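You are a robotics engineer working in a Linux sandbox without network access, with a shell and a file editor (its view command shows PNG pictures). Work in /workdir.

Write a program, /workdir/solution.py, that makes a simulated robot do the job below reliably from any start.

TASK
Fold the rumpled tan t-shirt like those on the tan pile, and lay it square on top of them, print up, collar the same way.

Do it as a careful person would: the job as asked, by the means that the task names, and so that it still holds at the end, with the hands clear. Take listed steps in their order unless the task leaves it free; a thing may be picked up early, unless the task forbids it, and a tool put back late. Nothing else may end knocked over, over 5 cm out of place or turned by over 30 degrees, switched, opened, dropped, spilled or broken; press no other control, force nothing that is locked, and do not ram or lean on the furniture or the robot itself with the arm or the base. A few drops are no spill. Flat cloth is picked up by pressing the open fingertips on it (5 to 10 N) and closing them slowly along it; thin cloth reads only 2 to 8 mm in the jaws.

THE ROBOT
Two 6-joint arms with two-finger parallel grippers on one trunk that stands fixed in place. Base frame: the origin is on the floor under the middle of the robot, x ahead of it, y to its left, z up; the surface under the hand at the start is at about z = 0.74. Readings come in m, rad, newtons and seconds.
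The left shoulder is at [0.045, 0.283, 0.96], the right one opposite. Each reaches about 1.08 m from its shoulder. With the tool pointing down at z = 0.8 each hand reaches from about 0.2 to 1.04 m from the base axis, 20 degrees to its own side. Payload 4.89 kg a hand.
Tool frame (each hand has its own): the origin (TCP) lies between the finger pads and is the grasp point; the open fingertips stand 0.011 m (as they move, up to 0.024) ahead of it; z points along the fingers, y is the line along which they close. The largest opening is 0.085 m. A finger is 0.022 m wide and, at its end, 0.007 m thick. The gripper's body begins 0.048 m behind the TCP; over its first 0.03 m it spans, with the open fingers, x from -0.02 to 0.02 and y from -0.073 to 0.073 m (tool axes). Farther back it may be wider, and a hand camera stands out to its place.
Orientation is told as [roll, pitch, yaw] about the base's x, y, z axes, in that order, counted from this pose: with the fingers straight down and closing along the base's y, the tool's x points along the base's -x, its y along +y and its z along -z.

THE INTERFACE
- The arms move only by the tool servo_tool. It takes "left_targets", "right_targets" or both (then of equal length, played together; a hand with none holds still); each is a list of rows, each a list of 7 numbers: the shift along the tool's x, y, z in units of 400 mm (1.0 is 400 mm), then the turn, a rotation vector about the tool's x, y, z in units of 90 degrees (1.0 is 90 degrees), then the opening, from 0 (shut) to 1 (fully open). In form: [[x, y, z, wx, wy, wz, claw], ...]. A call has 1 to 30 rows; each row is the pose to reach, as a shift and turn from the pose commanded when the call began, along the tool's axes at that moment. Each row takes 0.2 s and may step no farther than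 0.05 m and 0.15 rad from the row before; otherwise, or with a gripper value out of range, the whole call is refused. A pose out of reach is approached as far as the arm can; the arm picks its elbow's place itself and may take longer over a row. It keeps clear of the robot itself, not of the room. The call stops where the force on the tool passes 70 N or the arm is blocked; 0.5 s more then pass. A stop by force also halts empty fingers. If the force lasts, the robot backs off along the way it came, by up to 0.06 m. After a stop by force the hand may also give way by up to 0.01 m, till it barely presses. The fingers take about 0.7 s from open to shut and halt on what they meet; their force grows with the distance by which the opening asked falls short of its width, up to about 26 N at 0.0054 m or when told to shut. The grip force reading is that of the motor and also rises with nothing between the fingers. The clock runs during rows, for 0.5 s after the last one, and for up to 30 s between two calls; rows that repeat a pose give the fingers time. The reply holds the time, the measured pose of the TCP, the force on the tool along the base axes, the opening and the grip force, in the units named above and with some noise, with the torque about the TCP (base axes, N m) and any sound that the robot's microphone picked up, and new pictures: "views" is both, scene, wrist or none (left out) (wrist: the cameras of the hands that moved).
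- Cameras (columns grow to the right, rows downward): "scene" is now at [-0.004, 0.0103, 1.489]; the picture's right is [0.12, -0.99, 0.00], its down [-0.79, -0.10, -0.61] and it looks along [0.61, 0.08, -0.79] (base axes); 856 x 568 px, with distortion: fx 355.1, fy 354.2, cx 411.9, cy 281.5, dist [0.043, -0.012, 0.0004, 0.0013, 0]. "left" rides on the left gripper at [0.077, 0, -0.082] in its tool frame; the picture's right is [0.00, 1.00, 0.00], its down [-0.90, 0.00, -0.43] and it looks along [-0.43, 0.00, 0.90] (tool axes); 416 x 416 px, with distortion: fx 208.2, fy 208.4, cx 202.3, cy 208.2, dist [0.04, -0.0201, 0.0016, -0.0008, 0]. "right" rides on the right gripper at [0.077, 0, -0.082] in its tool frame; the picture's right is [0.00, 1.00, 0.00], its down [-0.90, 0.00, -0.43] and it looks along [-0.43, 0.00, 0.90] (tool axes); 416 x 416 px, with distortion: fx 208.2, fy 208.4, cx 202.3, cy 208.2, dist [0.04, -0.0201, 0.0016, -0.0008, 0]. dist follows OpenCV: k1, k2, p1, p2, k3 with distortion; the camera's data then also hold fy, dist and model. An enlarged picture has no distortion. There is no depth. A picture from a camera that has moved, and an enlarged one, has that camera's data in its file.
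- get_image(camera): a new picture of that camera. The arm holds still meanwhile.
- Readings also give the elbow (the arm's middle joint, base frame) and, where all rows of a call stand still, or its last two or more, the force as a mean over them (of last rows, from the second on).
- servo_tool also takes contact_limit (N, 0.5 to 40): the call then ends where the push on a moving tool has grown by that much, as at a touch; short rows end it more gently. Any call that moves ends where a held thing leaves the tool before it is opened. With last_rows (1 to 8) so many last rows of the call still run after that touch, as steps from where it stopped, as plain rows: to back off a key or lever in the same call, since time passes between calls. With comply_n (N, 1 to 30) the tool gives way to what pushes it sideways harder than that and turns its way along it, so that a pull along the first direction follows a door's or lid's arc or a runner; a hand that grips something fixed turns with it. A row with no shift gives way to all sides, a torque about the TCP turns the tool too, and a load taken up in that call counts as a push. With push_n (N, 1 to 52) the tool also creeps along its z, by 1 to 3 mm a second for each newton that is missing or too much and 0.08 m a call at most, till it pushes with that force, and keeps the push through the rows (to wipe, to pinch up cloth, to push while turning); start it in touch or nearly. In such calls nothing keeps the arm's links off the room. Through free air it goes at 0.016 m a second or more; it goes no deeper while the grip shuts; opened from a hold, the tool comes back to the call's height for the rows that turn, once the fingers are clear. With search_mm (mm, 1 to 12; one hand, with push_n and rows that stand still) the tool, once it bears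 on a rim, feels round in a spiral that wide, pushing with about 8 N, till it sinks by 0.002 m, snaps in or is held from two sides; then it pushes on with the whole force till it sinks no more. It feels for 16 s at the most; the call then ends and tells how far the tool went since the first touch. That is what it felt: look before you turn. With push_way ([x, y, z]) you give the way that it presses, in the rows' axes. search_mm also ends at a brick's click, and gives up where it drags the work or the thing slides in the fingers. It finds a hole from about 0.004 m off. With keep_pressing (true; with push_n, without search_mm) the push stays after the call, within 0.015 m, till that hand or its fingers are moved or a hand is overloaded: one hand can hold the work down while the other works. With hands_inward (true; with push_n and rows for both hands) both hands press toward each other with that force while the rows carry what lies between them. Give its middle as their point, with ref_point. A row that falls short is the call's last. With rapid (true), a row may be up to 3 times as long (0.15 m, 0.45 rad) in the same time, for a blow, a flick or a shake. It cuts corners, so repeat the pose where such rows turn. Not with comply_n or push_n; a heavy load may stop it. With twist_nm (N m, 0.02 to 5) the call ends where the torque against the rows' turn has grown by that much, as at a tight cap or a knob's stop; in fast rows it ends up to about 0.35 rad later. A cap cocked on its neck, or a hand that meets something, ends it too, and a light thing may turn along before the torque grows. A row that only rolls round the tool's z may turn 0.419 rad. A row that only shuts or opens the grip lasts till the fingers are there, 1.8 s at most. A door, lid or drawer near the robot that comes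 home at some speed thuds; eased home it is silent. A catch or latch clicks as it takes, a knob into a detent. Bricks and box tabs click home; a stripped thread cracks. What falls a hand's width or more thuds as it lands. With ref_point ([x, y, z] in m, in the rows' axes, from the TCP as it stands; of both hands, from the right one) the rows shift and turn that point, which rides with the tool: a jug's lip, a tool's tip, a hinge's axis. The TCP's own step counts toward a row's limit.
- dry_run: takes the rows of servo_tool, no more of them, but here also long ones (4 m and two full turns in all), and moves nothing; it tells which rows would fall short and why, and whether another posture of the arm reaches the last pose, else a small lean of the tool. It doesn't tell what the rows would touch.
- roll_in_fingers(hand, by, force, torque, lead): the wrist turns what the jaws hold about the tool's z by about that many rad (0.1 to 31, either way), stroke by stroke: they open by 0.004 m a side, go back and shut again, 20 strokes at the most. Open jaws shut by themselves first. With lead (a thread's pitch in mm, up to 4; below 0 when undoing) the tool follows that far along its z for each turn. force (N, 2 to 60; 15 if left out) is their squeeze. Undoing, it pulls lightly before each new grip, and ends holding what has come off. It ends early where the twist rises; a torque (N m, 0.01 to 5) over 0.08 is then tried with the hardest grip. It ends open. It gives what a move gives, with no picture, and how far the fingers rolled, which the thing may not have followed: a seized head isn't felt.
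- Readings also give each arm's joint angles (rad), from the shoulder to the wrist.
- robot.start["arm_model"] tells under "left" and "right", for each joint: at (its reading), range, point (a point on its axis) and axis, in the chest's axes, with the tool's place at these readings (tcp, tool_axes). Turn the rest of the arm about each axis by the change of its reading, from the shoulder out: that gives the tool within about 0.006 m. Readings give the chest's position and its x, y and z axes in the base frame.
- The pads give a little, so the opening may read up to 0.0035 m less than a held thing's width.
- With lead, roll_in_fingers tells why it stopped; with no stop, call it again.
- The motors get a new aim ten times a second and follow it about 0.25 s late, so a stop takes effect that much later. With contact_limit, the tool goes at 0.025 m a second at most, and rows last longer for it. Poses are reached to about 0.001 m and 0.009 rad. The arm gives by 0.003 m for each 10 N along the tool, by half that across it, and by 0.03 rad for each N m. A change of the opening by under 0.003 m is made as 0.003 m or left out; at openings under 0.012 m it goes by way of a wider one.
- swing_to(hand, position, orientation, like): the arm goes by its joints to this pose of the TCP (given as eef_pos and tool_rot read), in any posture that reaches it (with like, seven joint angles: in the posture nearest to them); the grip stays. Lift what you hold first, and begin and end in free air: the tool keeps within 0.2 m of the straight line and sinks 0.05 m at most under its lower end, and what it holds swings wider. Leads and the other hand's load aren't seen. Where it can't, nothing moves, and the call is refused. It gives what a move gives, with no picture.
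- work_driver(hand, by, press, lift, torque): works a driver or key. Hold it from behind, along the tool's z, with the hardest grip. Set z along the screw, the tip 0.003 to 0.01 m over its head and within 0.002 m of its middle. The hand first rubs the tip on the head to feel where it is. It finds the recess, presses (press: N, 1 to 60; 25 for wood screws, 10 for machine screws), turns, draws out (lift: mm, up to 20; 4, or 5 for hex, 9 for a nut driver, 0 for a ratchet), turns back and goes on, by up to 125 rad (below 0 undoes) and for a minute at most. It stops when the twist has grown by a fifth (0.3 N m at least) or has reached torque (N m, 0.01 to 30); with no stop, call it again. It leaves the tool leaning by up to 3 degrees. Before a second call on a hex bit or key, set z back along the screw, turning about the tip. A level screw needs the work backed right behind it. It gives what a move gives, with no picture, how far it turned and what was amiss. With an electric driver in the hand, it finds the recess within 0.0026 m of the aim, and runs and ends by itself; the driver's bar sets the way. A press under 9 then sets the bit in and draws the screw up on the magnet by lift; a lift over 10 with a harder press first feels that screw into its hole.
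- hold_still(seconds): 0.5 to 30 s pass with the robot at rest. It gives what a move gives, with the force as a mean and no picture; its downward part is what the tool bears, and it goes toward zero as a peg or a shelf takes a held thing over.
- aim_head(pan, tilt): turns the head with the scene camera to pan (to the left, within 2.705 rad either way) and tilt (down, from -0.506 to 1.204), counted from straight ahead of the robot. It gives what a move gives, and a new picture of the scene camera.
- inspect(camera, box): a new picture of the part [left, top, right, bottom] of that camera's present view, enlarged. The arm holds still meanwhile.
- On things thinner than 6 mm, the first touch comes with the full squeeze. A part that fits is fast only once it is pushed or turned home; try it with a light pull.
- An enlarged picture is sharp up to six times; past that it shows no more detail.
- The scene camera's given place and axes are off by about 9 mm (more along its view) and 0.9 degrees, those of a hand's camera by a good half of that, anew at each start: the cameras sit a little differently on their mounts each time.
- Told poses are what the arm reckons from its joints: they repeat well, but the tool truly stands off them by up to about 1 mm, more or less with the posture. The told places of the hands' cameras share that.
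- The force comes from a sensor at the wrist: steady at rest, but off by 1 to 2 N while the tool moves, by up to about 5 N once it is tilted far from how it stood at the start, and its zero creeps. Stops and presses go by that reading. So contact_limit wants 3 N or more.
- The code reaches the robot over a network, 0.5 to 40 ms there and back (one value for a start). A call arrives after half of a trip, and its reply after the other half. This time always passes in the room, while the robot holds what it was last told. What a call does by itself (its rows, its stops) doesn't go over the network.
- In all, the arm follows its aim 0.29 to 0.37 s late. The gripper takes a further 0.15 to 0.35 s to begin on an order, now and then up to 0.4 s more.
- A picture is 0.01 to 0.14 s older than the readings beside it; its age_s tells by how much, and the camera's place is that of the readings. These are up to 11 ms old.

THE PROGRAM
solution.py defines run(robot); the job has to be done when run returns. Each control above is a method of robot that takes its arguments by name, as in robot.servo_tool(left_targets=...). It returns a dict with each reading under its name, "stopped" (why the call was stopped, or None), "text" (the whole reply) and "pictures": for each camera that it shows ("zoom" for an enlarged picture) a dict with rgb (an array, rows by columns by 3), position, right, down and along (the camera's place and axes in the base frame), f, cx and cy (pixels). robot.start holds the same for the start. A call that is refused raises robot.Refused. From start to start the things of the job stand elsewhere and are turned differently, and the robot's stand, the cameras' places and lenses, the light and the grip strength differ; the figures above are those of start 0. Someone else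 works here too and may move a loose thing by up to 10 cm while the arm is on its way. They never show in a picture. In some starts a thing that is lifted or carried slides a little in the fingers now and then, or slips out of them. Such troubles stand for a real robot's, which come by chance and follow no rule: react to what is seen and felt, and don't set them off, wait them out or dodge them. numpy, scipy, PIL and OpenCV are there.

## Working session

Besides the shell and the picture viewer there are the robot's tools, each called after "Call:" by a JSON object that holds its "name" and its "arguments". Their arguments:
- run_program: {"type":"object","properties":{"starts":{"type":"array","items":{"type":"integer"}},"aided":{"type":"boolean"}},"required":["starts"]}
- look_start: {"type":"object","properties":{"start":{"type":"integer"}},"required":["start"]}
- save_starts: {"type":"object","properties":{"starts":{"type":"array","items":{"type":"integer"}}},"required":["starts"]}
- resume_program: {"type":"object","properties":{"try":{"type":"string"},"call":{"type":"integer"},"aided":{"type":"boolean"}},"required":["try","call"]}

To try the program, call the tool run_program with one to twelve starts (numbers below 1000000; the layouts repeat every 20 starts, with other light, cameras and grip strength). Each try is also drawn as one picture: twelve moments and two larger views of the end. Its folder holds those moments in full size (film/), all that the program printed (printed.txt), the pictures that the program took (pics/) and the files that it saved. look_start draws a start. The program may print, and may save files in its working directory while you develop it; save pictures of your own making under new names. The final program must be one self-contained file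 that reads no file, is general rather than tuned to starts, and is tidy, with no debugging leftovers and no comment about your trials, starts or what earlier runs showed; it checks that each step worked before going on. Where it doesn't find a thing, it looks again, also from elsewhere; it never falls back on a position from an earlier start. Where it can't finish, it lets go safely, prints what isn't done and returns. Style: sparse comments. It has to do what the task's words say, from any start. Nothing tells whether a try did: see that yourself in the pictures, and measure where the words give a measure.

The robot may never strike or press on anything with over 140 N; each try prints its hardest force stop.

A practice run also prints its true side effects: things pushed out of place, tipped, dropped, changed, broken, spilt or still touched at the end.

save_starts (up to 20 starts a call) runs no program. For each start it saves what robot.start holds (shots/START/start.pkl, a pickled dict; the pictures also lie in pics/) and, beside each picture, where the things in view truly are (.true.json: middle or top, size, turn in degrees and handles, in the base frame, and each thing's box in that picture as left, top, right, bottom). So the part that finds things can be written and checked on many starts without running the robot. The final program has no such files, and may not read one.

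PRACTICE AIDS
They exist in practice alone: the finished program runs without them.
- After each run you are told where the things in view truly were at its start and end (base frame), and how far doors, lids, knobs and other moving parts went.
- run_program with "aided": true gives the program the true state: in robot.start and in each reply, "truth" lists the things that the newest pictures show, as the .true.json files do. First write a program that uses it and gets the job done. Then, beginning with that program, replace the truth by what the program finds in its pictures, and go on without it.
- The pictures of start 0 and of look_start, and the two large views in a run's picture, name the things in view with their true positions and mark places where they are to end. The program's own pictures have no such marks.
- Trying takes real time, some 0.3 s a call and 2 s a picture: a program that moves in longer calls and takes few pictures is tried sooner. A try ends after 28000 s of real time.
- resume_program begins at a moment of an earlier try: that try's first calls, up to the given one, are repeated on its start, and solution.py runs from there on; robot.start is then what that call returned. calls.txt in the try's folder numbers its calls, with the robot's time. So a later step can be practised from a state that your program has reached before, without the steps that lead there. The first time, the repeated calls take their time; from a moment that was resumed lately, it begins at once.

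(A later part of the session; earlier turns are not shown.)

```bash
cd /workdir; cat dev/p_job.py dev/p_run.py
```

```text
# The job: spread the shirt, turn it over with one side folded in, fold the other side, halve it, stack it.

SHIRT_LENGTH, HALF_BODY = 0.688, 0.235
ALONG_BODY = np.arange(0.1, 0.63, 0.04)
TOLERANCE = 0.025


def camera_over(xy, height, yaw):
    """The pose in which a hand's camera, at this height, has the place amid what it sees beside the fingers."""
    return at(xy + (0.077 - 0.1 * height) * unit(yaw), height - 0.082 - FINGERTIP), down(yaw)


def through(key, ways, parts=5):
    keys = [key(*ways[0])]
    for a, b in zip(ways, ways[1:]):
        keys += [key(*(x + t * (y - x) for x, y in zip(a, b))) for t in np.arange(1, parts + 1) / parts]
    return keys


class Job:
    def __init__(self, robot):
        self.robot, self.arms = robot, Arms(robot)
        self.mounts = {camera: np.zeros(6) for camera in CAMERAS}

    def scene(self):
        picture = self.robot.inspect(camera="scene", box=self.box)["pictures"]["zoom"]
        return View("scene", picture, self.mounts["scene"])

    def hand_views(self, hands):
        return [View(hand, self.arms.now["pictures"][hand], self.mounts[hand]) for hand in hands]

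    def views_from(self, **places):
        """Each place is x, y, height and yaw of a hand's camera."""
        self.arms.travel({hand: camera_over(place[:2], *place[2:]) for hand, place in places.items()}, views="wrist")
        return self.hand_views(places)

    def survey(self, pan):
        picture = self.robot.aim_head(pan=pan, tilt=0.92)["pictures"]["scene"]
        cols, rows = View("scene", picture, np.zeros(6)).pixels(vec((0.25, -0.8), (0.25, 0.55), (1.1, -0.8), (1.1, 0.55)), 0)
        size = vec(*picture["rgb"].shape[1::-1]) - 1
        self.box = np.clip([(cols.min(), rows.min()), (cols.max(), rows.max())], 0, size).astype(int).ravel().tolist()
        views = self.views_from(left=(0.45, 0.26 + pan + 0.12, 0.5, 0), right=(0.45, -0.28 + pan + 0.12, 0.5, 0))
        views.insert(0, self.scene())
        table = Table(views[0])
        corner = vec(table.near, table.left, 0, 0)
        for left, right in (((0.33, -0.28, 0.36, -1.3), (0.28, -0.74, 0.36, 1.3)),
                            ((0.38, -0.28, 0.42, -2.7), (0.35, -0.97, 0.42, 2.2)),
                            ((0.28, -0.44, 0.33, -0.5), (0.23, -0.89, 0.36, 0.3))):
            views += self.views_from(left=corner + left, right=corner + right)
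        self.mounts = fit_mounts(views)
        self.table = Table(views[0])
        self.find_pile(views)

    def find_pile(self, views):
        blocks = patches(grown(grown(self.table.cloth(views, 0.02), -0.04), 0.04), 0.05)
        expect(blocks, "the pile is not in sight")
        block = max(blocks, key=lambda b: b.sum() / np.prod(cv2.minAreaRect(np.argwhere(b).astype("f4"))[1]))
        self.pile = self.measure_pile(PLAN[block].mean(0, dtype=float), views)

    def measure_pile(self, middle, views):
        return Pile(self.table, self.views_from(right=(*middle, 0.5, QUARTER))[0], views, middle)

    def pile_drift(self, view):
        return drift(self.pile.view, view, polygon(self.pile.corners()), self.pile.height)

    def look(self, near):
        """Finds the shirt, from other places too if need be; gives the frame at its collar, or None."""
        table, pieces = self.table, []
        for x, y, height in ((0.4, 0, 0.5), (0.28, -0.08, 0.44), (0.5, 0.05, 0.44)):
            self.views = self.views_from(left=(table.near + x, table.left + y - 0.19, height, -QUARTER),
                                         right=(table.near + x, table.left + y - 0.66, height, QUARTER))
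            self.views.insert(0, self.scene())
            moved = self.pile_drift(self.views[0])
            if moved.any():
                self.pile = self.measure_pile(self.pile.corners().mean(0) + moved, self.views)
            pieces = patches(table.cloth(self.views) & ~grown(polygon(self.pile.corners()), 0.03), 0.02)
            self.shirt = Shape(pieces[0]) if pieces else None
            collar = self.shirt and self.shirt.collar(near)
            if collar:
                return collar
        expect(pieces, "the shirt is not in sight")
        if near:
            u, v = near.uv(self.shirt.outline)
            front = v[abs(u) < 0.1].min(initial=1)
            expect(abs(front) < 0.04, "the collar is not where it was laid")
            return Frame(near.xy(0, front), near.heading)

    def take(self, spots, opening=0.035, **options):
        self.arms.hover(spots, opening)
        if drift(self.views[0], self.scene(), self.shirt.mask, 0.006).any():
            raise Missed("the shirt has been moved")
        self.arms.pinch(HANDS, **options)
        if not self.arms.holding():
            raise Missed("a pinch caught no cloth")

    def carry(self, *keys, **options):
        self.arms.move(*keys, **options)
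        expect(self.arms.holding(), "the shirt slipped out of the fingers")

    def put_down(self):
        """Opens the hands; what they hold in the air is first trailed down onto the table."""
        arms, table = self.arms, self.table
        if all(arms.opening.values()):
            return
        tips = {hand: arms.tip(hand) for hand in HANDS}
        middle = (tips["left"] + tips["right"]) / 2
        if middle[2] > TABLE + 0.045:
            ways = [at((table.near + 0.2, table.left - 0.3), max(0.35, middle[2] - TABLE)), at((table.near + 0.5, table.left - 0.5), 0.03)]
            try:
                arms.move(*[{hand: way + flat(tip - middle) for hand, tip in tips.items()} for way in ways])
            except Interrupted:
                arms.move({hand: at(arms.tip(hand), 0.03) for hand in HANDS}, contact_limit=8)
        arms.let_go()

    def shake_out(self, heading):
        """Lifts the shirt by two far ends and trails it down again, to bring the collar out."""
        ends = {hand: self.shirt.corner(unit(heading + side * QUARTER)) for hand, side in SIDE.items()}
        inward = {hand: (self.shirt.middle - end) / length(self.shirt.middle - end) for hand, end in ends.items()}
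        self.take({hand: (ends[hand] + 0.03 * inward[hand], down(0)) for hand in HANDS})
        self.carry({hand: at(self.arms.tip(hand) + flat(0.04 * inward[hand]), 0.55) for hand in HANDS})
        self.put_down()

    def shoulder(self, collar, u, usual_yaw):
        inner, middle, outer = (self.shirt.edge(collar.xy(u + d, 0.1), collar.ahead) for d in (-0.015, 0, 0.015))
        return middle - 0.019 * collar.ahead, closing_along(outer - inner, usual_yaw)

    def hem_corner(self, frame, side, inset, back):
        """A place by the hem's corner, so far inside the side edge and the hem."""
        corner = self.shirt.corner(side * frame.left - frame.ahead)
        hem = self.shirt.edge(corner - 0.03 * side * frame.left, -frame.ahead)
        return self.shirt.edge(hem + back * frame.ahead, side * frame.left) - inset * side * frame.left

    def spread(self, collar, _):
        """Lifts the shirt by its shoulders and lays it out at full length."""
        table, spots = self.table, {}
        collar.heading = wrap(collar.heading)
        expect(abs(collar.heading) < 1.9, "the collar lies toward the robot")
        for hand, widest in (("left", 0.19), ("right", 0.13)):
            us = np.arange(0.07, widest + 0.01, 0.02)
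            unfolded = self.shirt.depth(collar.xy(SIDE[hand] * (us + 0.03), 0.8 * us)) > 0
            spots[hand] = self.shoulder(collar, SIDE[hand] * max(us[unfolded], default=0.07), collar.heading)
        self.take(spots, 0.04)
        held = {hand: collar.uv(xy) for hand, (xy, _) in spots.items()}
        yaws = {hand: wrap(angle_of(axes[:, 1]) - QUARTER - collar.heading) for hand, (_, axes) in spots.items()}

        def key(xy, height, heading, slope, tilt):
            frame, poses = Frame(xy, heading), {}
            for hand, (u, v) in held.items():
                lower = v - held["right"][1]
                tip = at(frame.xy(u - 0.008 * SIDE[hand], lower * np.cos(slope)), height - lower * np.sin(slope))
                poses[hand] = tip, turned(down(heading + yaws[hand]), flat(frame.left), -tilt)
            return poses

        goal = Frame(vec(table.near + 0.42, table.left - 0.715), np.radians(-62))
        self.carry(*through(key, [(collar.xy(0, held["right"][1]), 0.08, collar.heading, 0.3, 0.15),
                                  (goal.xy(0.07, 0.4), 0.36, (collar.heading + goal.heading) / 2, QUARTER, 0.4),
                                  (goal.xy(0, 0.66), 0.73, goal.heading, QUARTER, 0.5)]))
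        self.carry(*through(key, [(goal.xy(0, 0.56), 0.63, goal.heading, QUARTER, 0.5),
                                  (goal.xy(0, 0.09), 0.09, goal.heading, 0.9, 0.4),
                                  (goal.origin, 0.016, goal.heading, 0, 0.2)]))
        self.arms.let_go()
        return Frame(goal.xy(0, -held["right"][1]), goal.heading)

    def tauten(self):
        """Draws the left hand away until the cloth between the hands just pulls; gives their distance."""
        arms = self.arms
        way = arms.tip("left") - arms.tip("right")
        way /= length(way)
        arms.stay(HANDS, 3)
        slack = (arms.force("right") - arms.force("left")) @ way / 2
        for _ in range(8):
            self.carry({"left": arms.tip("left") + 0.01 * way}, rest=2)
            if (arms.force("right") - arms.force("left")) @ way / 2 - slack > 1.5:
                break
        return length(arms.tip("left") - arms.tip("right"))

    def turn_over(self, collar, laid):
        """Hangs the shirt from the line of its first fold and lays it print down, with that side folded in."""
        table, shirt, body = self.table, self.shirt, Frame(collar.origin, laid.heading)
        corner, flap = shirt.corner(body.left - body.ahead), V["flap"]
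        ring = shirt.outline[abs(length(shirt.outline - corner) - flap) < 0.002]
        on_hem = ring[np.argmin(ring @ (body.left + body.ahead))]
        hem = on_hem + V["inside"] * unit(angle_of(corner - on_hem) - QUARTER)
        u = next((u for u in (V["u2"], 0.12) if shirt.depth(collar.xy(u + 0.012, 0.07)) > 0), 0.1)
        shoulder = self.shoulder(collar, u, body.heading)[0]
        expect(length(hem - shoulder) > 0.5 and body.uv(corner)[0] > 0.05, "the shirt is not spread out")
        self.take({"left": (hem, closing_along(corner - on_hem, body.heading)), "right": (shoulder, down(body.heading))}, force=V["f2"])
        goal = Frame(vec(max(0.512, table.near + 0.18), table.left - 0.812), -QUARTER)
        span, y = min(length(hem - shoulder), 0.595), goal.origin[1] + 0.056

        def key(x, height):
            return {"left": (at((x, y + span), height), down(-QUARTER)), "right": (at((x, y), height), down(-QUARTER))}

        way, top, end = (hem - shoulder) / length(hem - shoulder), table.far - 0.085, goal.origin[0] - u + 0.015
        self.carry({"left": at(shoulder + span * way, 0.1), "right": at(shoulder, 0.1)}, key(top - 0.1, 0.42), key(top, 0.53))
        span = self.tauten()
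        self.carry(key(end + 0.41, 0.39), key(end + 0.075, 0.06), key(end, 0.016))
        self.arms.let_go(0.02, {hand: vec(-0.025, 0) for hand in HANDS})
        return goal

    def turn_back(self, collar, _):
        """Brings the print on top again, if the shirt was left lying on it."""
        laid_out = self.shirt.depth(collar.xy(0, 0.5)) > 0 and abs(wrap(collar.heading + 1.3)) < 0.6
        if laid_out and not shows_print(self.views[0], collar, self.shirt.mask):
            self.turn_over(collar, collar)

    def fold_side(self, collar, laid):
        """Folds the far side in, with its sleeve."""
        shirt, frame = self.shirt, Frame(collar.origin, laid.heading)
        frame = Frame(frame.origin, frame.heading - np.polyfit(ALONG_BODY, shirt.side(frame, -1, ALONG_BODY), 1)[0])
        near, tip = shirt.side(frame, -1, ALONG_BODY), shirt.corner(frame.left + 0.3 * frame.ahead)
        hem = self.hem_corner(frame, 1, 0.012, 0.02)
        expect(not shows_print(self.views[0], frame, shirt.mask), "the print is still on top")
        expect(np.ptp(near) < 0.04 and abs(near.mean() + V["near"]) < 0.04, "the first side is not folded straight")
        expect(length(hem - frame.xy(HALF_BODY, SHIRT_LENGTH - 0.02)) < 0.08, "the shirt does not lie flat")
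        crease = near.mean() + np.clip(-2 * near.mean(), V["W"] - 0.01, V["W"] + 0.004)
        sleeve = self.shoulder(frame, min(frame.uv(tip)[0] - 0.028, V["u3"]), -1.0)
        twists = {"left": 0, "right": -2 * wrap(angle_of(sleeve[1][:, 1]) - QUARTER - frame.heading)}
        spots = {"left": (hem, down(frame.heading)), "right": sleeve}
        self.take(spots)
        keys = [{} for _ in range(8)]
        for hand, (xy, axes) in spots.items():
            u, v = frame.uv(xy)
            loose = u - crease - 0.0175 * abs(axes[:2, 1] @ frame.left) - 0.007
            for key, angle in zip(keys, np.linspace(0, np.pi, 9)[1:]):
                across = crease + np.cos(angle) * (u - crease if angle < QUARTER else loose)
                along = v + SIDE[hand] * 0.006 * np.sqrt(abs(np.sin(angle)))
                height = 0.4 * loose * np.sin(angle) + 0.022 * min(1, angle)
                key[hand] = at(frame.xy(across, along), height), turned(axes, UP, twists[hand] * angle / np.pi)
        self.carry(*keys, step=0.03)
        self.arms.let_go()
        return frame

    def fold_in_half(self, collar, laid):
        """Takes the shoulders over the corners of the hem, which brings the print on top."""
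        arms, shirt, frame = self.arms, self.shirt, Frame(collar.origin, laid.heading)
        left, right = shirt.side(frame, 1, ALONG_BODY), shirt.side(frame, -1, ALONG_BODY)
        expect(abs(left - right - V["W"]).max() < 0.06, "the sides are not folded in evenly")
        skew, u = np.polyfit(ALONG_BODY, (left + right) / 2, 1)
        frame = Frame(frame.xy(u, 0), frame.heading - skew)
        slant, spots, inward, hems = 0.2, {}, {}, {}
        for hand, side in SIDE.items():
            inward[hand] = -np.cos(slant) * side * frame.left - np.sin(slant) * frame.ahead
            corner = shirt.edge(frame.xy(shirt.side(frame, side, [0.07])[0] - 0.02 * side, 0.1), frame.ahead)
            spots[hand] = corner + 0.005 * side * frame.left - 0.017 * frame.ahead, closing_along(inward[hand], 0.5 * side)
            hems[hand] = shirt.edge(self.hem_corner(frame, side, 0.015, 0.025), -frame.ahead) + 0.015 * side * frame.left
        self.take(spots, 0.033, towards=inward, thickness=0.006)
        held = {hand: frame.uv(arms.tip(hand)[:2]) for hand in HANDS}
        collar_v = frame.uv((hems["left"] + hems["right"]) / 2)[1] + V["hem"]
        keys = [{} for _ in range(10)]
        for hand, (u, v) in held.items():
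            lean = -0.25 * frame.ahead if hand == "left" else 0.2 * frame.left
            for key, angle in zip(keys, np.linspace(0, np.pi, 11)[1:]):
                t = (1 - np.cos(angle)) / 2
                xy = frame.xy(u + 0.002 * SIDE[hand], v + t * (collar_v + 0.004 - 2 * v))
                yaw = frame.heading + QUARTER + SIDE[hand] * (QUARTER - slant) * (1 - angle / QUARTER)
                key[hand] = at(xy, 0.14 * np.sin(angle) + 0.022 * min(1, angle)), turned(down(yaw), flat(lean), t * length(lean))
        self.carry(*keys, step=0.035)
        arms.let_go(0.02, {hand: 0.025 * (np.cos(slant) * side * frame.left - np.sin(slant) * frame.ahead) for hand, side in SIDE.items()})
        self.hems = {"left": hems["right"], "right": hems["left"]}
        return Frame(frame.xy(0, collar_v), wrap(frame.heading + np.pi))

    def take_all_layers(self, frame, slant, tilt):
        """Scoops up the hem's corners with the shoulders on them; gives where they are held."""
        arms, opening = self.arms, 0.058
        hems = {hand: frame.uv(corner) for hand, corner in self.hems.items()}
        v = max(v for _, v in hems.values()) + 0.013 - 0.02 * np.sin(slant)
        spots, inward = {}, {}
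        for hand, side in SIDE.items():
            inward[hand] = -np.cos(slant) * side * frame.left - np.sin(slant) * frame.ahead
            axes = turned(closing_along(inward[hand], frame.heading + np.pi), np.cross(flat(inward[hand]), UP), tilt)
            spots[hand] = frame.xy(hems[hand][0], v) + (V["bite5"] - opening / 2 * np.cos(tilt)) * inward[hand], axes
        self.take(spots, opening, towards=inward, force=10, thickness=0.003 + opening / 2 * np.sin(tilt))
        tips = {hand: arms.tip(hand) for hand in HANDS}
        lift = [{hand: tip + up * UP - back * flat(frame.ahead) for hand, tip in tips.items()} for up, back in ((0.025, 0), (0.1, 0.06), (0.2, 0.16))]
        self.carry(*lift, step=0.03, limit=0.8, views="wrist")
        covered = self.table.cloth(self.hand_views(HANDS))
        stays = [covered[polygon(frame.box(u - 0.01 * SIDE[hand], u - 0.05 * SIDE[hand], v + 0.008, v + 0.035))].mean() for hand, (u, v) in hems.items()]
        self.note("lifted", stays)
        if max(stays) > 0.7:
            self.carry(*lift[::-1], {hand: tip + 0.006 * UP for hand, tip in tips.items()}, step=0.03, limit=0.8)
            arms.let_go(0.02, {hand: -0.03 * inward[hand] for hand in HANDS})
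            raise Missed("the hem stays behind")
        return [frame.uv(tips[hand][:2]) for hand in HANDS]

    def stack(self, collar, laid):
        """Takes all layers at the corners beside the collar and lays the shirt on the pile."""
        pile, frame = self.pile, Frame(collar.origin, laid.heading)
        stations = np.arange(0.08, 0.3, 0.03)
        frame.origin = frame.xy(np.mean([self.shirt.side(frame, side, stations) for side in (1, -1)]), 0)
        size = frame.uv(self.shirt.edge(frame.origin, -frame.ahead))[1]
        expect(shows_print(self.views[0], frame, self.shirt.mask), "the print is not on top")
        expect(abs(size - pile.length) < 0.04, "the shirt is not folded to the size of the pile")
        slant, tilt = V["slant5"], V["scoop"]
        left, right = self.take_all_layers(frame, slant, tilt)
        us, v = {"left": left[0] + 0.002, "right": right[0] - 0.002}, (left[1] + right[1]) / 2
        hang = size - v
        log("HELD", left, right, "size", size)

        def key(xy, height, heading, out_left, ahead_left, out_right, ahead=0):
            travel, poses = Frame(xy, heading), {}
            for hand, out in (("left", out_left), ("right", out_right)):
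                axes = turned(down(heading + np.pi - SIDE[hand] * slant), flat(travel.ahead), -SIDE[hand] * out)
                poses[hand] = at(travel.xy(us[hand], 0), height), turned(axes, flat(travel.left), ahead_left * (hand == "left") - ahead)
            return poses

        top = Frame(pile.frame.xy(-0.005, (pile.length - size) / 2 - 0.002) + self.pile_drift(self.scene()), pile.frame.heading)
        out = top.xy(us["left"], v) - ARM_BASE["left"][:2]
        beyond_reach = out * max(0, 1 - 1.088 / length(out))
        end = top.xy(0, v) - beyond_reach
        top.origin -= beyond_reach * 0.012 / max(length(beyond_reach), 0.012)
        self.carry(*through(key, [(frame.xy(0, v + 0.17), 0.215, frame.heading - 0.05, tilt, 0, tilt),
                                  (frame.xy(0, 0.35), hang + 0.04, frame.heading - 0.35, tilt, 0, 0.1),
                                  (top.xy(0.32, size - 0.1), hang + pile.height + 0.07, top.heading + 0.5, 0.4, 0.3, 0),
                                  (top.xy(0, size + V["start5"]), hang + pile.height + V["clear5"], top.heading, 0.6, 0.6, 0)]), limit=0.8, braking=6, rest=4)
        self.carry(*through(key, [(top.xy(0, size + V["start5"]), hang + pile.height, top.heading, 0.6, 0.6, 0, 0),
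                                  (end - V["last5"] * top.ahead, pile.height + 0.07, top.heading, 0.5, 0, 0.3, V["ahead5"]),
                                  (end, pile.height + 0.024, top.heading, 0.5, 0, 0.3, V["ahead5"])]), step=0.03, limit=0.802)
        self.arms.let_go(0.02, {"left": 0.03 * top.left, "right": 0.03 * (np.sin(slant) * top.ahead - np.cos(slant) * top.left)})

    def attempt(self, step, laid):
        """Looks at what the last step has laid, and does the next one."""
        for tries_left in (2, 1, 0):
            collar = self.look(laid)
            try:
                if not collar:
                    self.shake_out(0.6 * (tries_left - 1))
                    raise Missed("the collar is hidden")
                return step(collar, laid)
            except Missed as missed:
                log("MISSED", missed)
                if not tries_left:
                    raise
                self.put_down()

    def fold_and_stack(self, anew):
        laid = self.attempt(self.turn_back, None) if anew else None
        for step in (self.spread, self.turn_over, self.fold_side, self.fold_in_half, self.stack):
            laid = self.attempt(step, laid)

    def check_pile(self):
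        before, table = self.pile, self.table
        self.views = self.views_from(left=(table.near + 0.3, table.left - 0.19, 0.5, -QUARTER),
                                     right=(table.near + 0.3, table.left - 0.66, 0.5, QUARTER))
        self.views.insert(0, self.scene())
        now = self.measure_pile(before.corners().mean(0), self.views)
        u, v = before.frame.uv(now.corners()) - np.array(before.frame.uv(before.corners()))
        log("CHECK", now.height, now.width, now.length, u.round(3), v.round(3))
        expect(now.height > before.height + 0.005, "the shirt is not on the pile")
        expect(abs(np.r_[u, v]).max() < TOLERANCE, "the shirt does not lie square on the pile")


def retry(job, action, variants):
    for variant in variants:
        try:
            return action(*variant)
        except (Trouble, job.robot.Refused) as trouble:
            log("TROUBLE", trouble)
            last = trouble
            job.put_down()
    raise last


def run(robot):
    job = Job(robot)
    try:
        retry(job, job.survey, [(-0.12,), (-0.22,), (0.0,)])
        retry(job, job.fold_and_stack, [(False,)] + [(True,)] * V["rounds"])
        job.check_pile()
    except (Trouble, robot.Refused) as trouble:
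        print("The shirt is not neatly folded on the pile:", trouble)
```

```bash
cd /workdir; cat dev/p_base.py dev/p_move.py
```

```text
"""Fold the rumpled t-shirt and lay it square on the pile of folded ones."""
import cv2
import numpy as np
from scipy import ndimage
from scipy.spatial.transform import Rotation

HANDS = ("left", "right")
SIDE = {"left": 1.0, "right": -1.0}
TABLE = 0.74
UP = np.array([0.0, 0.0, 1.0])
QUARTER = np.pi / 2


class Trouble(Exception):
    pass


class Missed(Trouble):
    """The shirt lies as it lay, so the step can be tried again."""


def expect(condition, otherwise):
    if not condition:
        raise Trouble(otherwise)


def vec(*values):
    return np.array(values, float)


def unit(angle):
    return vec(np.cos(angle), np.sin(angle))


def angle_of(d):
    return np.arctan2(d[1], d[0])


def wrap(angle):
    return (angle + np.pi) % (2 * np.pi) - np.pi


def length(d):
    return np.linalg.norm(d, axis=-1)


def at(xy, height):
    return vec(xy[0], xy[1], TABLE + height)


class Frame:
    """Garment coordinates: u to the left of the heading, v back from the origin."""

    def __init__(self, origin, heading):
        self.origin, self.heading = np.asarray(origin, float), heading
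        self.ahead, self.left = unit(heading), unit(heading + QUARTER)

    def xy(self, u, v):
        return self.origin + np.multiply.outer(u, self.left) - np.multiply.outer(v, self.ahead)

    def uv(self, xy):
        d = xy - self.origin
        return d @ self.left, -d @ self.ahead

    def box(self, right, left, front, back):
        return self.xy(vec(right, left, left, right), vec(front, front, back, back))


# Moving: paths are laid out for the fingertips, and the tool leans where the reach asks for it.

ARM_BASE = {hand: vec(0.06, 0.42 * SIDE[hand], 0.96) for hand in HANDS}
FINGERTIP = 0.023
FULL_OPENING = 0.085
LONGEST_STRETCH = 0.797


class Interrupted(Trouble):
    pass


def flat(xy):
    return vec(xy[0], xy[1], 0)


def turned(axes, about, angle):
    return Rotation.from_rotvec(about / length(about) * angle).as_matrix() @ axes


def down(yaw):
    """Fingers down, closing across the direction yaw."""
    return turned(np.diag([-1.0, 1.0, -1.0]), UP, yaw)


def closing_along(direction, usual_yaw):
    return down(usual_yaw + wrap(2 * (angle_of(direction) - QUARTER - usual_yaw)) / 2)


def turn_between(a, b):
    return Rotation.from_matrix(a.T @ b).as_rotvec()


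def blend(a, b, t):
    return a[0] + t * (b[0] - a[0]), a[1] @ Rotation.from_rotvec(t * turn_between(a[1], b[1])).as_matrix()


def wrist_of(hand, tip, axes):
    """The arm's two wrist points, from its base, and the normal of the plane that the arm moves in."""
    outer = tip - (0.242 + FINGERTIP) * axes[:, 2] - ARM_BASE[hand]
    normal = flat(unit(angle_of(outer) + QUARTER + SIDE[hand] * np.arcsin(0.134 / max(length(outer[:2]), 0.14))))
    offset = np.cross(axes[:, 2], normal)
    return outer - 0.1 * offset / length(offset), outer, normal


def stretch(hand, tip, axes):
    """The distance that upper arm and forearm have to span."""
    inner, _, normal = wrist_of(hand, tip, axes)
    return length(inner - (inner @ normal) * normal)


def last_joint(hand, tip, axes):
    inner, outer, _ = wrist_of(hand, tip, axes)
    return np.arctan2(-axes[:, 0] @ np.cross(outer - inner, axes[:, 2]), -axes[:, 0] @ (outer - inner))


def spheres(hand, tip, axes):
    """The arm as rows of centre and radius."""
    inner, outer, normal = wrist_of(hand, tip, axes)
    out, inward, span = np.cross(normal, UP), -SIDE[hand] * normal, min(stretch(hand, tip, axes), 0.8169)
    rise = np.arctan2(inner[2], inner @ out) + np.arccos((0.425**2 + span**2 - 0.392**2) / (2 * 0.425 * span))
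    elbow = 0.425 * (np.cos(rise) * out + np.sin(rise) * UP)
    palm = tip - ARM_BASE[hand] - 0.095 * axes[:, 2]
    links = [(0.137 * inward, elbow + 0.137 * inward, 0.06), (elbow + 0.17 * inward, elbow - 0.03 * inward, 0.062),
             (elbow, inner - 0.127 * inward, 0.045), (inner - 0.17 * inward, inner, 0.045),
             (1.5 * inner - 0.5 * outer, outer, 0.045), (outer - 0.05 * axes[:, 2], palm, 0.045),
             (palm - 0.05 * axes[:, 1], palm + 0.05 * axes[:, 1], 0.025), (palm, palm + 0.077 * axes[:, 0], 0.022)]
    return np.vstack([np.linspace(np.r_[a + ARM_BASE[hand], r], np.r_[b + ARM_BASE[hand], r], 10) for a, b, r in links])


def clearance(poses):
    left, right = (spheres(hand, *poses[hand]) for hand in HANDS)
    return (length(left[:, None, :3] - right[:, :3]) - left[:, 3:] - right[:, 3]).min()


def within_reach(hand, tip, axes, about=None, limits=(0.165, LONGEST_STRETCH)):
    """The axes, leaned as little as will do."""
    about, most = (np.cross(tip - ARM_BASE[hand], UP), 1.5) if about is None else (about, 0.8)
    tried = []
    for angle in sorted(np.arange(-0.8, most + 0.01, 0.02), key=abs):
        leaning = turned(axes, about, angle)
        span = stretch(hand, tip, leaning)
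        tried.append((abs(span - np.clip(span, *limits)), leaning))
        if tried[-1][0] == 0:
            break
    return min(tried, key=lambda pair: pair[0])[1]


def off_the_table(tip, axes):
    """The pose, raised if the body of a leaning gripper would touch the table."""
    return at(tip, max(tip[2] - TABLE, 0.008 + abs(axes[2]) @ (0.02, 0.075, -0.071))), axes


class Arms:
    def __init__(self, robot):
        self.robot, self.now = robot, robot.start
        self.opening = {hand: FULL_OPENING for hand in HANDS}

    def pose(self, hand):
        axes = Rotation.from_euler("xyz", self.now[hand + "_tool_rot"]).as_matrix() @ down(0)
        return self.now[hand + "_eef_pos"] + FINGERTIP * axes[:, 2], axes

    def tip(self, hand):
        return self.pose(hand)[0]

    def holding(self):
        return all(self.now[hand + "_opening"] > 0.001 for hand in HANDS)

    def force(self, hand):
        return np.array(self.now[hand + "_ft_force"])

    def play(self, rows, openings=None, **options):
        """rows: for each step of time, the poses (fingertip, axes) of the hands that move."""
        for first in range(0, len(rows), 30):
            targets = {}
            for hand in rows[0]:
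                tip, axes = self.pose(hand)
                claws = openings or [self.opening[hand]] * 30
                targets[hand + "_targets"] = [
                    np.r_[(p - tip - FINGERTIP * (a - axes)[:, 2]) @ axes / 0.4, turn_between(axes, a) / QUARTER, claw / FULL_OPENING].tolist()
                    for (p, a), claw in zip((row[hand] for row in rows[first:first + 30]), claws)]
            self.now = self.robot.servo_tool(**targets, **options)
            if self.now["stopped"]:
                raise Interrupted(self.now["stopped"])
            if max(length(self.tip(hand) - tip) for hand, (tip, _) in rows[first:first + 30][-1].items()) > 0.04:
                raise Interrupted("an arm fell short of its aim")

    def plan(self, keys, step=0.043, limit=LONGEST_STRETCH, braking=0):
        """Rows that lead through the keys; each key gives a hand a pose, or a fingertip place alone."""
        aim = {hand: self.pose(hand) for hand in HANDS if any(hand in key for key in keys)}
        path, steps = [aim], [0.0]
        for key in keys:
            begin, aim = aim, dict(aim)
            for hand, goal in key.items():
                aim[hand] = goal if isinstance(goal, tuple) else (goal, aim[hand][1])
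            parts = 2 + int(max(length(aim[h][0] - begin[h][0]) for h in aim) / 0.03)
            for t in np.arange(1, parts + 1) / parts:
                poses = {hand: blend(begin[hand], aim[hand], t) for hand in aim}
                poses = {hand: off_the_table(tip, within_reach(hand, tip, axes, limits=(0.165, limit))) for hand, (tip, axes) in poses.items()}
                shift = max(length(poses[h][0] - path[-1][h][0]) for h in aim)
                turn = max(length(turn_between(poses[h][1], path[-1][h][1])) for h in aim)
                steps.append(steps[-1] + max(shift / step, turn / 0.13, 1e-6))
                path.append(poses)
        rows, pace = [], np.minimum(1, np.arange(1 + int(steps[-1] + braking / 2), 0, -1) / (braking + 1))
        for x in np.interp(np.cumsum(pace) / pace.sum() * steps[-1], steps, range(len(steps))):
            i = min(int(x), len(path) - 2)
            rows.append({hand: blend(path[i][hand], path[i + 1][hand], x - i) for hand in aim})
        return rows

    def move(self, *keys, step=0.043, limit=LONGEST_STRETCH, braking=0, rest=0, **options):
        rows = self.plan(keys, step, limit, braking)
        self.play(rows + rows[-1:] * rest, **options)

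    def travel(self, goal, **options):
        """Takes empty hands to their poses by a way on which the arms stay apart and no wrist winds up."""
        now = {hand: self.pose(hand) for hand in HANDS}

        def merit(rows):
            rolls = np.array([[last_joint(hand, *row[hand]) for hand in row] for row in rows])
            return min(clearance({**now, **row}) for row in rows) - (abs(rolls).max() > 2.95)

        ways = [[goal]] + [[{hand: goal[hand]}, goal] for hand in goal]
        for yaw in (0, -1.2, 1.2):
            home = {hand: (vec(0.52, 0.3 * SIDE[hand], 1.0), down(yaw)) for hand in HANDS}
            ways += [[home] + way for way in ways[:1 + len(goal)]]
        tried = []
        for keys in ways:
            rows = self.plan(keys)
            tried.append((merit(rows), rows))
            if tried[-1][0] > min(0.04, clearance(now) - 0.005, clearance({**now, **rows[-1]}) - 0.005):
                break
        self.play(max(tried, key=lambda pair: pair[0])[1], **options)

    def stay(self, hands, rows=1, **options):
        self.play([{hand: self.pose(hand) for hand in hands}] * rows, **options)

    def grip(self, hands, opening, **options):
        self.opening.update({hand: opening for hand in hands})
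        self.stay(hands, **options)

    def hover(self, spots, opening, height=0.07):
        self.opening.update({hand: opening for hand in spots})
        self.travel({hand: (at(xy, height), within_reach(hand, at(xy, 0), axes, axes[:, 1], (0.18, LONGEST_STRETCH - 0.002)))
                     for hand, (xy, axes) in spots.items()})

    def press(self, hands, force, free):
        for _ in range(4):
            self.stay(hands, 3, push_n=force)
            if all(self.force(hand)[2] - free[hand] > 0.68 * force for hand in hands):
                break

    def pinch(self, hands, force=8, thickness=0.004, towards=None):
        """From a hover: presses the open fingertips on the cloth and shuts them along it.

        The finger on the side that towards gives stays in its place."""
        free = {hand: self.force(hand)[2] for hand in hands}
        self.move({hand: at(self.tip(hand), thickness + 0.011 * abs(self.pose(hand)[1][2, 0])) for hand in hands}, step=0.014)
        self.press(hands, force, free)
        if towards:
            wide = self.opening[hands[0]]
            gaps = np.linspace(wide, 0.014, 2 + int(wide / 0.009))[1:].tolist()
            ways = {hand: flat(towards[hand]) - abs(self.pose(hand)[1][2, 1]) * UP for hand in hands}
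            self.play([{hand: (self.tip(hand) + ways[hand] * (wide - gap) / 2, self.pose(hand)[1]) for hand in hands}
                       for gap in gaps], gaps, push_n=force)
        self.grip(hands, 0, push_n=force)

    def let_go(self, opening=0.025, sweep=None):
        """Opens both hands, slides them by sweep out from under the cloth, and lifts them."""
        self.grip(HANDS, opening)
        clear = {hand: self.tip(hand) + (flat(sweep[hand]) if sweep else 0) for hand in HANDS}
        above = {hand: clear[hand] - 0.03 * self.pose(hand)[1][:, 2] + 0.06 * UP for hand in HANDS}
        self.move(clear, above, step=0.016 if sweep else 0.025)
```

```bash
cd /workdir; cat dev/p_see.py dev/p_pile.py; cat dev/sh.py
```

```text
# Seeing: every picture is redrawn as a plan of the table.

CELL = 0.0015
PLAN_CORNER = vec(1.2, 0.66)
PLAN_ROWS, PLAN_COLS = 700, 1060
CLOTH_CONTRAST = 0.14, 0.18
CAMERAS = ("scene",) + HANDS
MOUNT_SPREAD = np.array([[6, 6, 12, 10, 10, 10], [3.5, 3.5, 7, 6, 6, 6], [3.5, 3.5, 7, 6, 6, 6]]) / 1000


def to_xy(px):
    return PLAN_CORNER - np.asarray(px, float)[..., ::-1] * CELL


def to_px(xy):
    return ((PLAN_CORNER - xy) / CELL)[..., ::-1]


PLAN = to_xy(np.dstack(np.meshgrid(np.arange(PLAN_COLS), np.arange(PLAN_ROWS)))).astype("f4")


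def blur(image, sigma):
    return cv2.GaussianBlur(image.astype("f4"), (0, 0), sigma)


def grown(mask, by):
    if by < 0:
        return cv2.distanceTransform(mask.astype("u1"), cv2.DIST_L2, 5) > -by / CELL
    return cv2.distanceTransform((~mask).astype("u1"), cv2.DIST_L2, 5) <= by / CELL


def patches(mask, least_area=0.004):
    _, labels, stats, _ = cv2.connectedComponentsWithStats(mask.astype("u1"), connectivity=4)
    order = 1 + np.argsort(-stats[1:, cv2.CC_STAT_AREA])
    return [labels == i for i in order if stats[i, cv2.CC_STAT_AREA] * CELL**2 > least_area]


def polygon(points):
    return cv2.fillPoly(np.zeros(PLAN.shape[:2], "u1"), [to_px(points).round().astype("i4")], 1) > 0


def tint(rgb, sigma=1.2):
    """Excess of green: low on the brown table, high on the tan cloth, in warm or cold light."""
    return np.log(blur(rgb, sigma) + 4) @ np.float32([-1, 2, -1])


def two_levels(values):
    cut = np.percentile(values, [5, 95]).mean()
    for _ in range(5):
        low, high = np.median(values[values < cut]), np.median(values[values >= cut])
        cut = (low + high) / 2
    return low, high


def detail(rgb):
    grey = np.log(blur(rgb[..., 1], 1) + 12)
    return grey - blur(grey, 6)


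class View:
    def __init__(self, camera, picture, mount):
        self.camera, self.picture = camera, picture
        self.remount(mount)

    def remount(self, mount):
        told = np.stack([self.picture[k] for k in ("right", "down", "along")], 1)
        self.axes = told @ Rotation.from_rotvec(mount[3:]).as_matrix()
        self.origin = self.picture["position"] + told @ mount[:3]

    def pixels(self, xy, height):
        p = self.picture
        d = xy @ self.axes[:2].astype("f4") + ((at((0, 0), height) - self.origin) @ self.axes).astype("f4")
        x, y = (d[..., i] / np.maximum(d[..., 2], 1e-3) for i in (0, 1))
        k1, k2, p1, p2, k3 = np.float32(p.get("dist", [0] * 5))
        r2 = np.minimum(x * x + y * y, 3)
        radial = 1 + r2 * (k1 + r2 * (k2 + r2 * k3))
        col = p["cx"] + p["f"] * (x * radial + 2 * p1 * x * y + p2 * (r2 + 2 * x * x))
        row = p["cy"] + p.get("fy", p["f"]) * (y * radial + 2 * p2 * x * y + p1 * (r2 + 2 * y * y))
        return np.where(r2 < 3, col, -9).astype("f4"), row.astype("f4")

    def plan(self, height, cells=PLAN):
        """The picture as if all lay at this height, and where it shows anything."""
        col, row = self.pixels(cells, height)
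        rgb = np.ascontiguousarray(self.picture["rgb"])
        above_fingers = self.picture["cy"] + 0.11 * self.picture["f"]
        last_row = rgb.shape[0] - 3 if self.camera == "scene" else above_fingers
        seen = (col > 2) & (col < rgb.shape[1] - 3) & (row > 2) & (row < last_row)
        return cv2.remap(rgb, col, row, cv2.INTER_LINEAR), seen


def shared_rays(views, reach, half=11, height=0.01):
    """Rays (camera axes) from each view to small marks that at least three of them show."""
    plans = [view.plan(height) for view in views]
    images = [detail(rgb) for rgb, _ in plans]
    span = half + reach
    inner = np.pad(np.ones((PLAN_ROWS - 2 * span, PLAN_COLS - 2 * span), bool), span)
    usable = [grown(seen, -1.5 * half * CELL) & inner for _, seen in plans]
    shared = (usable[0] & (sum(usable) > 2)).astype("u1")
    rays = []
    for c, r in cv2.goodFeaturesToTrack(images[0], 400, 0.003, 10, mask=shared, blockSize=9)[:, 0].astype(int):
        mark = images[0][r - half:r + half + 1, c - half:c + half + 1]
        found = np.zeros((len(views), 3))
        for i, view in enumerate(views):
            if not usable[i][r, c]:
                continue
            around = images[i][r - span:r + span + 1, c - span:c + span + 1]
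            fit = cv2.matchTemplate(around, mark, cv2.TM_CCOEFF_NORMED)
            _, best, _, (a, b) = cv2.minMaxLoc(fit)
            rival = cv2.circle(fit.copy(), (a, b), 4, -1, -1).max()
            if best < max(0.75, rival + 0.06) or max(abs(a - reach), abs(b - reach)) == reach:
                continue
            before, after = vec(fit[b, a - 1], fit[b - 1, a]), vec(fit[b, a + 1], fit[b + 1, a])
            px = vec(c + a, r + b) - reach + 0.5 * (before - after) / (before + after - 2 * best - 1e-6)
            ray = (at(to_xy(px), height) - view.origin) @ view.axes
            found[i] = ray / length(ray)
        if found.any(1).sum() > 2:
            rays.append(found)
    return np.array(rays)


def fit_mounts(views):
    """Offsets of the cameras on their mounts that make their rays meet, the lowest on the table."""
    def meet(x, rays, weight):
        mounts = dict(zip(CAMERAS, x.reshape(3, 6) * MOUNT_SPREAD))
        for view in views:
            view.remount(mounts[view.camera])
        d = np.einsum("vij,kvj->kvi", np.array([view.axes for view in views]), rays)
        origins = np.array([view.origin for view in views])
        across = (np.eye(3) - d[..., :, None] * d[..., None, :]) * weight[..., None, None]
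        points = np.linalg.solve(across.sum(1), np.einsum("kvij,vj->ki", across, origins)[..., None])[..., 0]
        gaps = points[:, None] - origins
        return points[:, 2], (gaps - d * (gaps * d).sum(-1, keepdims=True)) * (weight > 0)[..., None]

    def errors(x):
        heights, gaps = meet(x, rays, weight)
        sag = heights[flat].mean() - TABLE - 0.001
        return np.r_[(gaps * np.sqrt(weight)[..., None]).ravel() / 0.002, x, sag / 0.0007]

    x = np.zeros(18)
    for reach in (24, 16):
        rays = shared_rays(views, reach)
        if len(rays) < 20:
            break
        weight = rays.any(-1) * 1.0
        for scale in (0.008, 0.004, 0.002, 0.002):
            heights, gaps = meet(x, rays, weight)
            sure = length(gaps).max(1) <= max(2 * scale, np.median(length(gaps).max(1)))
            flat = sure & (abs(heights - np.percentile(heights[sure], 10, method="nearest")) < 0.003)
            weight = rays.any(-1) / (1 + (length(gaps) / scale) ** 2) ** 2
            now = errors(x)
            slopes = np.stack([(errors(x + 0.01 * e) - now) / 0.01 for e in np.eye(18)], 1)
            x = x - np.linalg.lstsq(slopes, now, rcond=None)[0]
        meet(x, rays, weight)
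    return dict(zip(CAMERAS, x.reshape(3, 6) * MOUNT_SPREAD))


def drift(before, after, mask, height):
    """How far the thing under the mask has clearly moved between two views."""
    old, new = (np.clip(detail(view.plan(height)[0]), -0.08, 0.08) for view in (before, after))
    mask, reach = grown(mask, 0.01), 80
    x, y, w, h = cv2.boundingRect(mask.astype("u1"))
    mark = (old * mask)[y:y + h, x:x + w]
    around = np.pad(new, reach)[y:y + h + 2 * reach, x:x + w + 2 * reach]
    fit = cv2.matchTemplate(around, mark, cv2.TM_CCORR) / (mark**2).sum()
    _, best, _, place = cv2.minMaxLoc(fit)
    log("DRIFT", height, round(best, 2), round(float(fit[reach, reach]), 2), place)
    moved = best > max(0.35, 1.6 * fit[reach - 2:reach + 3, reach - 2:reach + 3].max())
    return (to_xy(place) - to_xy((reach, reach))) * moved


def shows_print(view, collar, mask):
    green = np.log(blur(view.plan(0.006)[0][..., 1], 0.8) + 12)
    ink = cv2.morphologyEx(green, cv2.MORPH_BLACKHAT, np.ones((9, 9), "u1")) > 0.25
    chest = collar.box(-0.09, 0.09, 0.14, 0.33)
    share = (ink & polygon(chest) & grown(mask, -0.015)).sum() / polygon(chest).sum()
    log("PRINT", round(share, 3))
    return share > 0.04


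class Shape:
    """The outline of a piece of cloth on the table."""

    COLLAR = np.array([[0.079, 0.002], [0.06, 0.009], [0.04, 0.014], [0.02, 0.017], [0.0, 0.018],
                       [0.088, 0.01], [0.098, 0.019], [0.11, 0.025], [0.125, 0.032]])

    def __init__(self, mask):
        self.mask = mask
        inside, outside = (cv2.distanceTransform(m.astype("u1"), cv2.DIST_L2, 5) for m in (mask, ~mask))
        self.depths = (inside - outside - np.where(mask, 0.5, -0.5)) * CELL
        outline = max(cv2.findContours(mask.astype("u1"), cv2.RETR_EXTERNAL, cv2.CHAIN_APPROX_NONE)[0], key=len)
        self.outline = to_xy(outline[:, 0])
        self.middle = PLAN[mask].mean(0, dtype=float)

    def depth(self, xy):
        cols, rows = to_px(np.atleast_2d(xy)).T
        return ndimage.map_coordinates(self.depths, [rows, cols], order=1, mode="nearest").squeeze()

    def edge(self, start, direction):
        """The last point of cloth on a line."""
        line = start + np.outer(np.arange(-0.3, 0.8, 0.001), direction)
        inside = np.flatnonzero(self.depth(line) > 0)
        expect(len(inside), "the shirt does not lie as expected")
        return line[inside[-1]]

    def side(self, frame, side, stations):
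        """u of a side edge at each v."""
        return np.array([frame.uv(self.edge(frame.xy(0, v), side * frame.left))[0] for v in stations])

    def corner(self, direction):
        reach = self.outline @ direction
        return self.outline[reach > reach.max() - 0.003].mean(0)

    def collar(self, near=None):
        """The frame between the two tips of the collar, found on the outline, or None."""
        ring = ndimage.gaussian_filter1d(self.outline, 1.5, axis=0, mode="wrap")
        bulge = length(ring - (np.roll(ring, 7, 0) + np.roll(ring, -7, 0)) / 2)
        bulge *= self.depth((np.roll(ring, 7, 0) + np.roll(ring, -7, 0)) / 2) > 0
        tips = ring[(bulge == ndimage.maximum_filter1d(bulge, 9, mode="wrap")) & (bulge > 0.0012)]
        u, v = np.vstack([self.COLLAR, self.COLLAR * [-1, 1]]).T
        best, least = None, 0.007 if near else 0.005
        for a in tips:
            for b in tips[abs(length(tips - a) - 0.152) < 0.03]:
                frame = Frame((a + b) / 2, angle_of(a - b) - QUARTER)
                frame.origin += 0.002 * frame.ahead
                if near and (length(frame.origin - near.origin) > 0.16 or frame.ahead @ near.ahead < 0.8):
                    continue
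                misfit = np.abs(self.depth(frame.xy(u * length(a - b) / 0.155, v))).mean()
                if misfit < least and self.depth(frame.xy(vec(-0.07, 0, 0.07), vec(0.05, 0.06, 0.05))).min() > 0.01:
                    best, least = frame, misfit
        return best


class Table:
    def __init__(self, view):
        rgb, seen = view.plan(0)
        values = tint(rgb, 2.5)
        before_robot = seen & (abs(PLAN - vec(0.65, -0.1)) < (0.25, 0.45)).all(-1)
        low, high = two_levels(values[before_robot])
        bare = patches(grown(seen & (blur(values, 3) < low + 0.35 * (high - low)), -0.006), 0.1)
        expect(bare, "the table is not in sight")
        top = grown(bare[0], 0.006)
        xs = np.array([PLAN[cells, 0, 0][[-1, 0]] for cells in top.T if cells.any()], float)
        ys = np.array([PLAN[0, cells, 1][[-1, 0]] for cells in top if cells.any()], float)
        self.near, self.right = (np.percentile(ends[:, 0], 30) for ends in (xs, ys))
        self.far, self.left = (np.percentile(ends[:, 1], 70) for ends in (xs, ys))
        self.corners = np.array([[self.near, self.right], [self.near, self.left], [self.far, self.left], [self.far, self.right]])
        self.mask = grown(polygon(self.corners), -0.004)
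        self.levels = {}

    def tone(self, view, height):
        """0 on the bare table and 1 on cloth, and where that is known."""
        rgb, seen = view.plan(height)
        seen &= self.mask
        values = tint(rgb)
        if view.camera not in self.levels:
            low, high = two_levels(values[seen & (rgb.max(-1) < 235)])
            self.levels[view.camera] = low, np.clip(high - low, *CLOTH_CONTRAST)
        low, contrast = self.levels[view.camera]
        return np.where(rgb.min(-1) > 215, 1, (values - low) / contrast), seen

    def cloth(self, views, height=0.003):
        """Cells that no view shows bare."""
        covered, known = self.mask.copy(), np.zeros_like(self.mask)
        for view in views:
            tone, seen = self.tone(view, height)
            covered &= ~seen | ((tone > 0.65) & (blur(tone, 3) > 0.45))
            known |= seen
        return grown(grown(ndimage.binary_fill_holes(covered & known), -0.0015), 0.0015)


class Pile:
    """The pile as seen from above: its height, its outline, and the frame at the collar of a shirt laid on it."""

    def __init__(self, table, above, others, middle):
        col, row = to_px(middle).round().astype(int)
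        cells = PLAN[row - 70:row + 70, col - 60:col + 60]

        def likeness(height):
            model = detail(above.plan(height, cells)[0])
            plans = [view.plan(height, cells) for view in others]
            return sum(np.corrcoef(model.ravel(), detail(rgb).ravel())[0, 1] for rgb, seen in plans if seen.all())

        self.height = max(np.arange(0.01, 0.12, 0.002), key=likeness)
        cores = patches(grown(table.cloth([above], self.height - 0.01), -0.04))
        expect(cores, "the pile is not in sight")
        mask = grown(min(cores, key=lambda core: length(PLAN[core].mean(0) - middle)), 0.04)
        centre, size, angle = cv2.minAreaRect(PLAN[mask])
        heading = np.radians(angle) + QUARTER * (size[1] > size[0])
        top = grown(mask, -0.04)
        ink = np.average(PLAN[top], 0, detail(above.plan(self.height)[0])[top] ** 2)
        if (ink - centre) @ unit(heading) > 0:
            heading += np.pi
        self.width, self.length = sorted(size)
        self.frame = Frame(centre + self.length / 2 * unit(heading), wrap(heading))
        self.view = others[0]

    def corners(self):
        return self.frame.box(-self.width / 2, self.width / 2, 0, self.length)
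import sys, glob, os, re, pickle, ast
exec(open('/workdir/dev/p_base.py').read() + open('/workdir/dev/p_see.py').read())
OFF = {5: (.05, -.05), 9: (.05, -.05), 6: (.05, 0), 10: (0, .05), 11: (0, -.05), 12: (.1, .1), 18: (.1, .05), 19: (.1, 0), 7: (.1, 0), 14: (.1, .05)}
def views(d, k):
    L = pickle.load(open(f'{d}/look_{k}.pkl', 'rb'))
    return [View(c, p, L['mounts'][c]) for c, p in L['views']]
def tile(d, k, xr, yr, res, cam=0, h=0.006, spots=True):
    n = int(re.search(r'start(\d+)', d).group(1)) % 20; off = np.array(OFF.get(n, (0, 0)))
    X, Y = np.meshgrid(xr[1] - res * np.arange(round((xr[1] - xr[0]) / res)), yr[1] - res * np.arange(round((yr[1] - yr[0]) / res)), indexing='ij')
    cells = (np.dstack([X, Y]) + off).astype('f4')
    if not os.path.exists(f'{d}/look_{k}.pkl'): return np.zeros(X.shape + (3,), 'u1')
    im = views(d, k)[cam].plan(h, cells)[0][..., ::-1].astype('f4')
    im = np.clip(im * min(2, 200 / np.percentile(im[..., 1], 90)), 0, 255).astype('u1')
    px = lambda p: tuple(((np.array([xr[1], yr[1]]) + off - p) / res)[::-1].round().astype(int).tolist())
    for line in open(d + '/log.txt') if spots else ():
        if line.startswith(f'SPOTS {k} '):
            for x, y, a in ast.literal_eval(line.split(' ', 2)[2]):
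                cv2.line(im, px(vec(x, y) - .0175 * unit(a)), px(vec(x, y) + .0175 * unit(a)), (0, 0, 255), 1)
    if yr[0] < -.6 and h > .02:
        cv2.rectangle(im, px(off + (.516 + .186, -.563 + .143)), px(off + (.516 - .186, -.563 - .143)), (255, 255, 0), 1)
    cv2.putText(im, f"{os.path.basename(d).replace('_start', ' ')} #{k}", (4, im.shape[0] - 5), 0, .5, (255, 255, 255))
    return im
def grid(tiles, cols, out='/workdir/pics/t.png'):
    tiles = tiles + [np.zeros_like(tiles[0])] * (-len(tiles) % cols)
    cv2.imwrite(out, np.vstack([np.hstack(tiles[i:i + cols]) for i in range(0, len(tiles), cols)]))
def runs(tag, order=None):
    return [f'/workdir/runs/{tag}_start{n}' for n in order] if order else sorted(glob.glob(f'/workdir/runs/{tag}_*'), key=lambda d: int(re.search(r'start(\d+)', d).group(1)))
ORDER = [0, 1, 2, 3, 4, 8, 13, 15, 5, 12, 19, 10]
def table_of(d):
    L = pickle.load(open(f'{d}/look_0.pkl', 'rb'))
    S = [View(c, p, L['mounts'][c]) for c, p in pickle.load(open(f'{d}/survey.pkl', 'rb'))]
    t = Table(S[0]); t.cloth(S, .02); return t
def off_of(d): return np.array(OFF.get(int(re.search(r'start(\d+)', d).group(1)) % 20, (0, 0)))
def shape_of(d, k, t=None, h=.003):
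    t = t or table_of(d); o = off_of(d)
    pile = polygon(o + [(.3, -.74), (.73, -.74), (.73, -.395), (.3, -.395)])
    return Shape(patches(t.cloth(views(d, k), h) & ~pile, .02)[0])
def variants(d): return ast.literal_eval(open(d + '/log.txt').readline())
import json
from PIL import Image
def pic(f):
    j=json.load(open(f[:-4]+'.json')); j['rgb']=np.array(Image.open(f).convert('RGB'))
    return {k:(np.array(v) if isinstance(v,list) else v) for k,v in j.items()}
```

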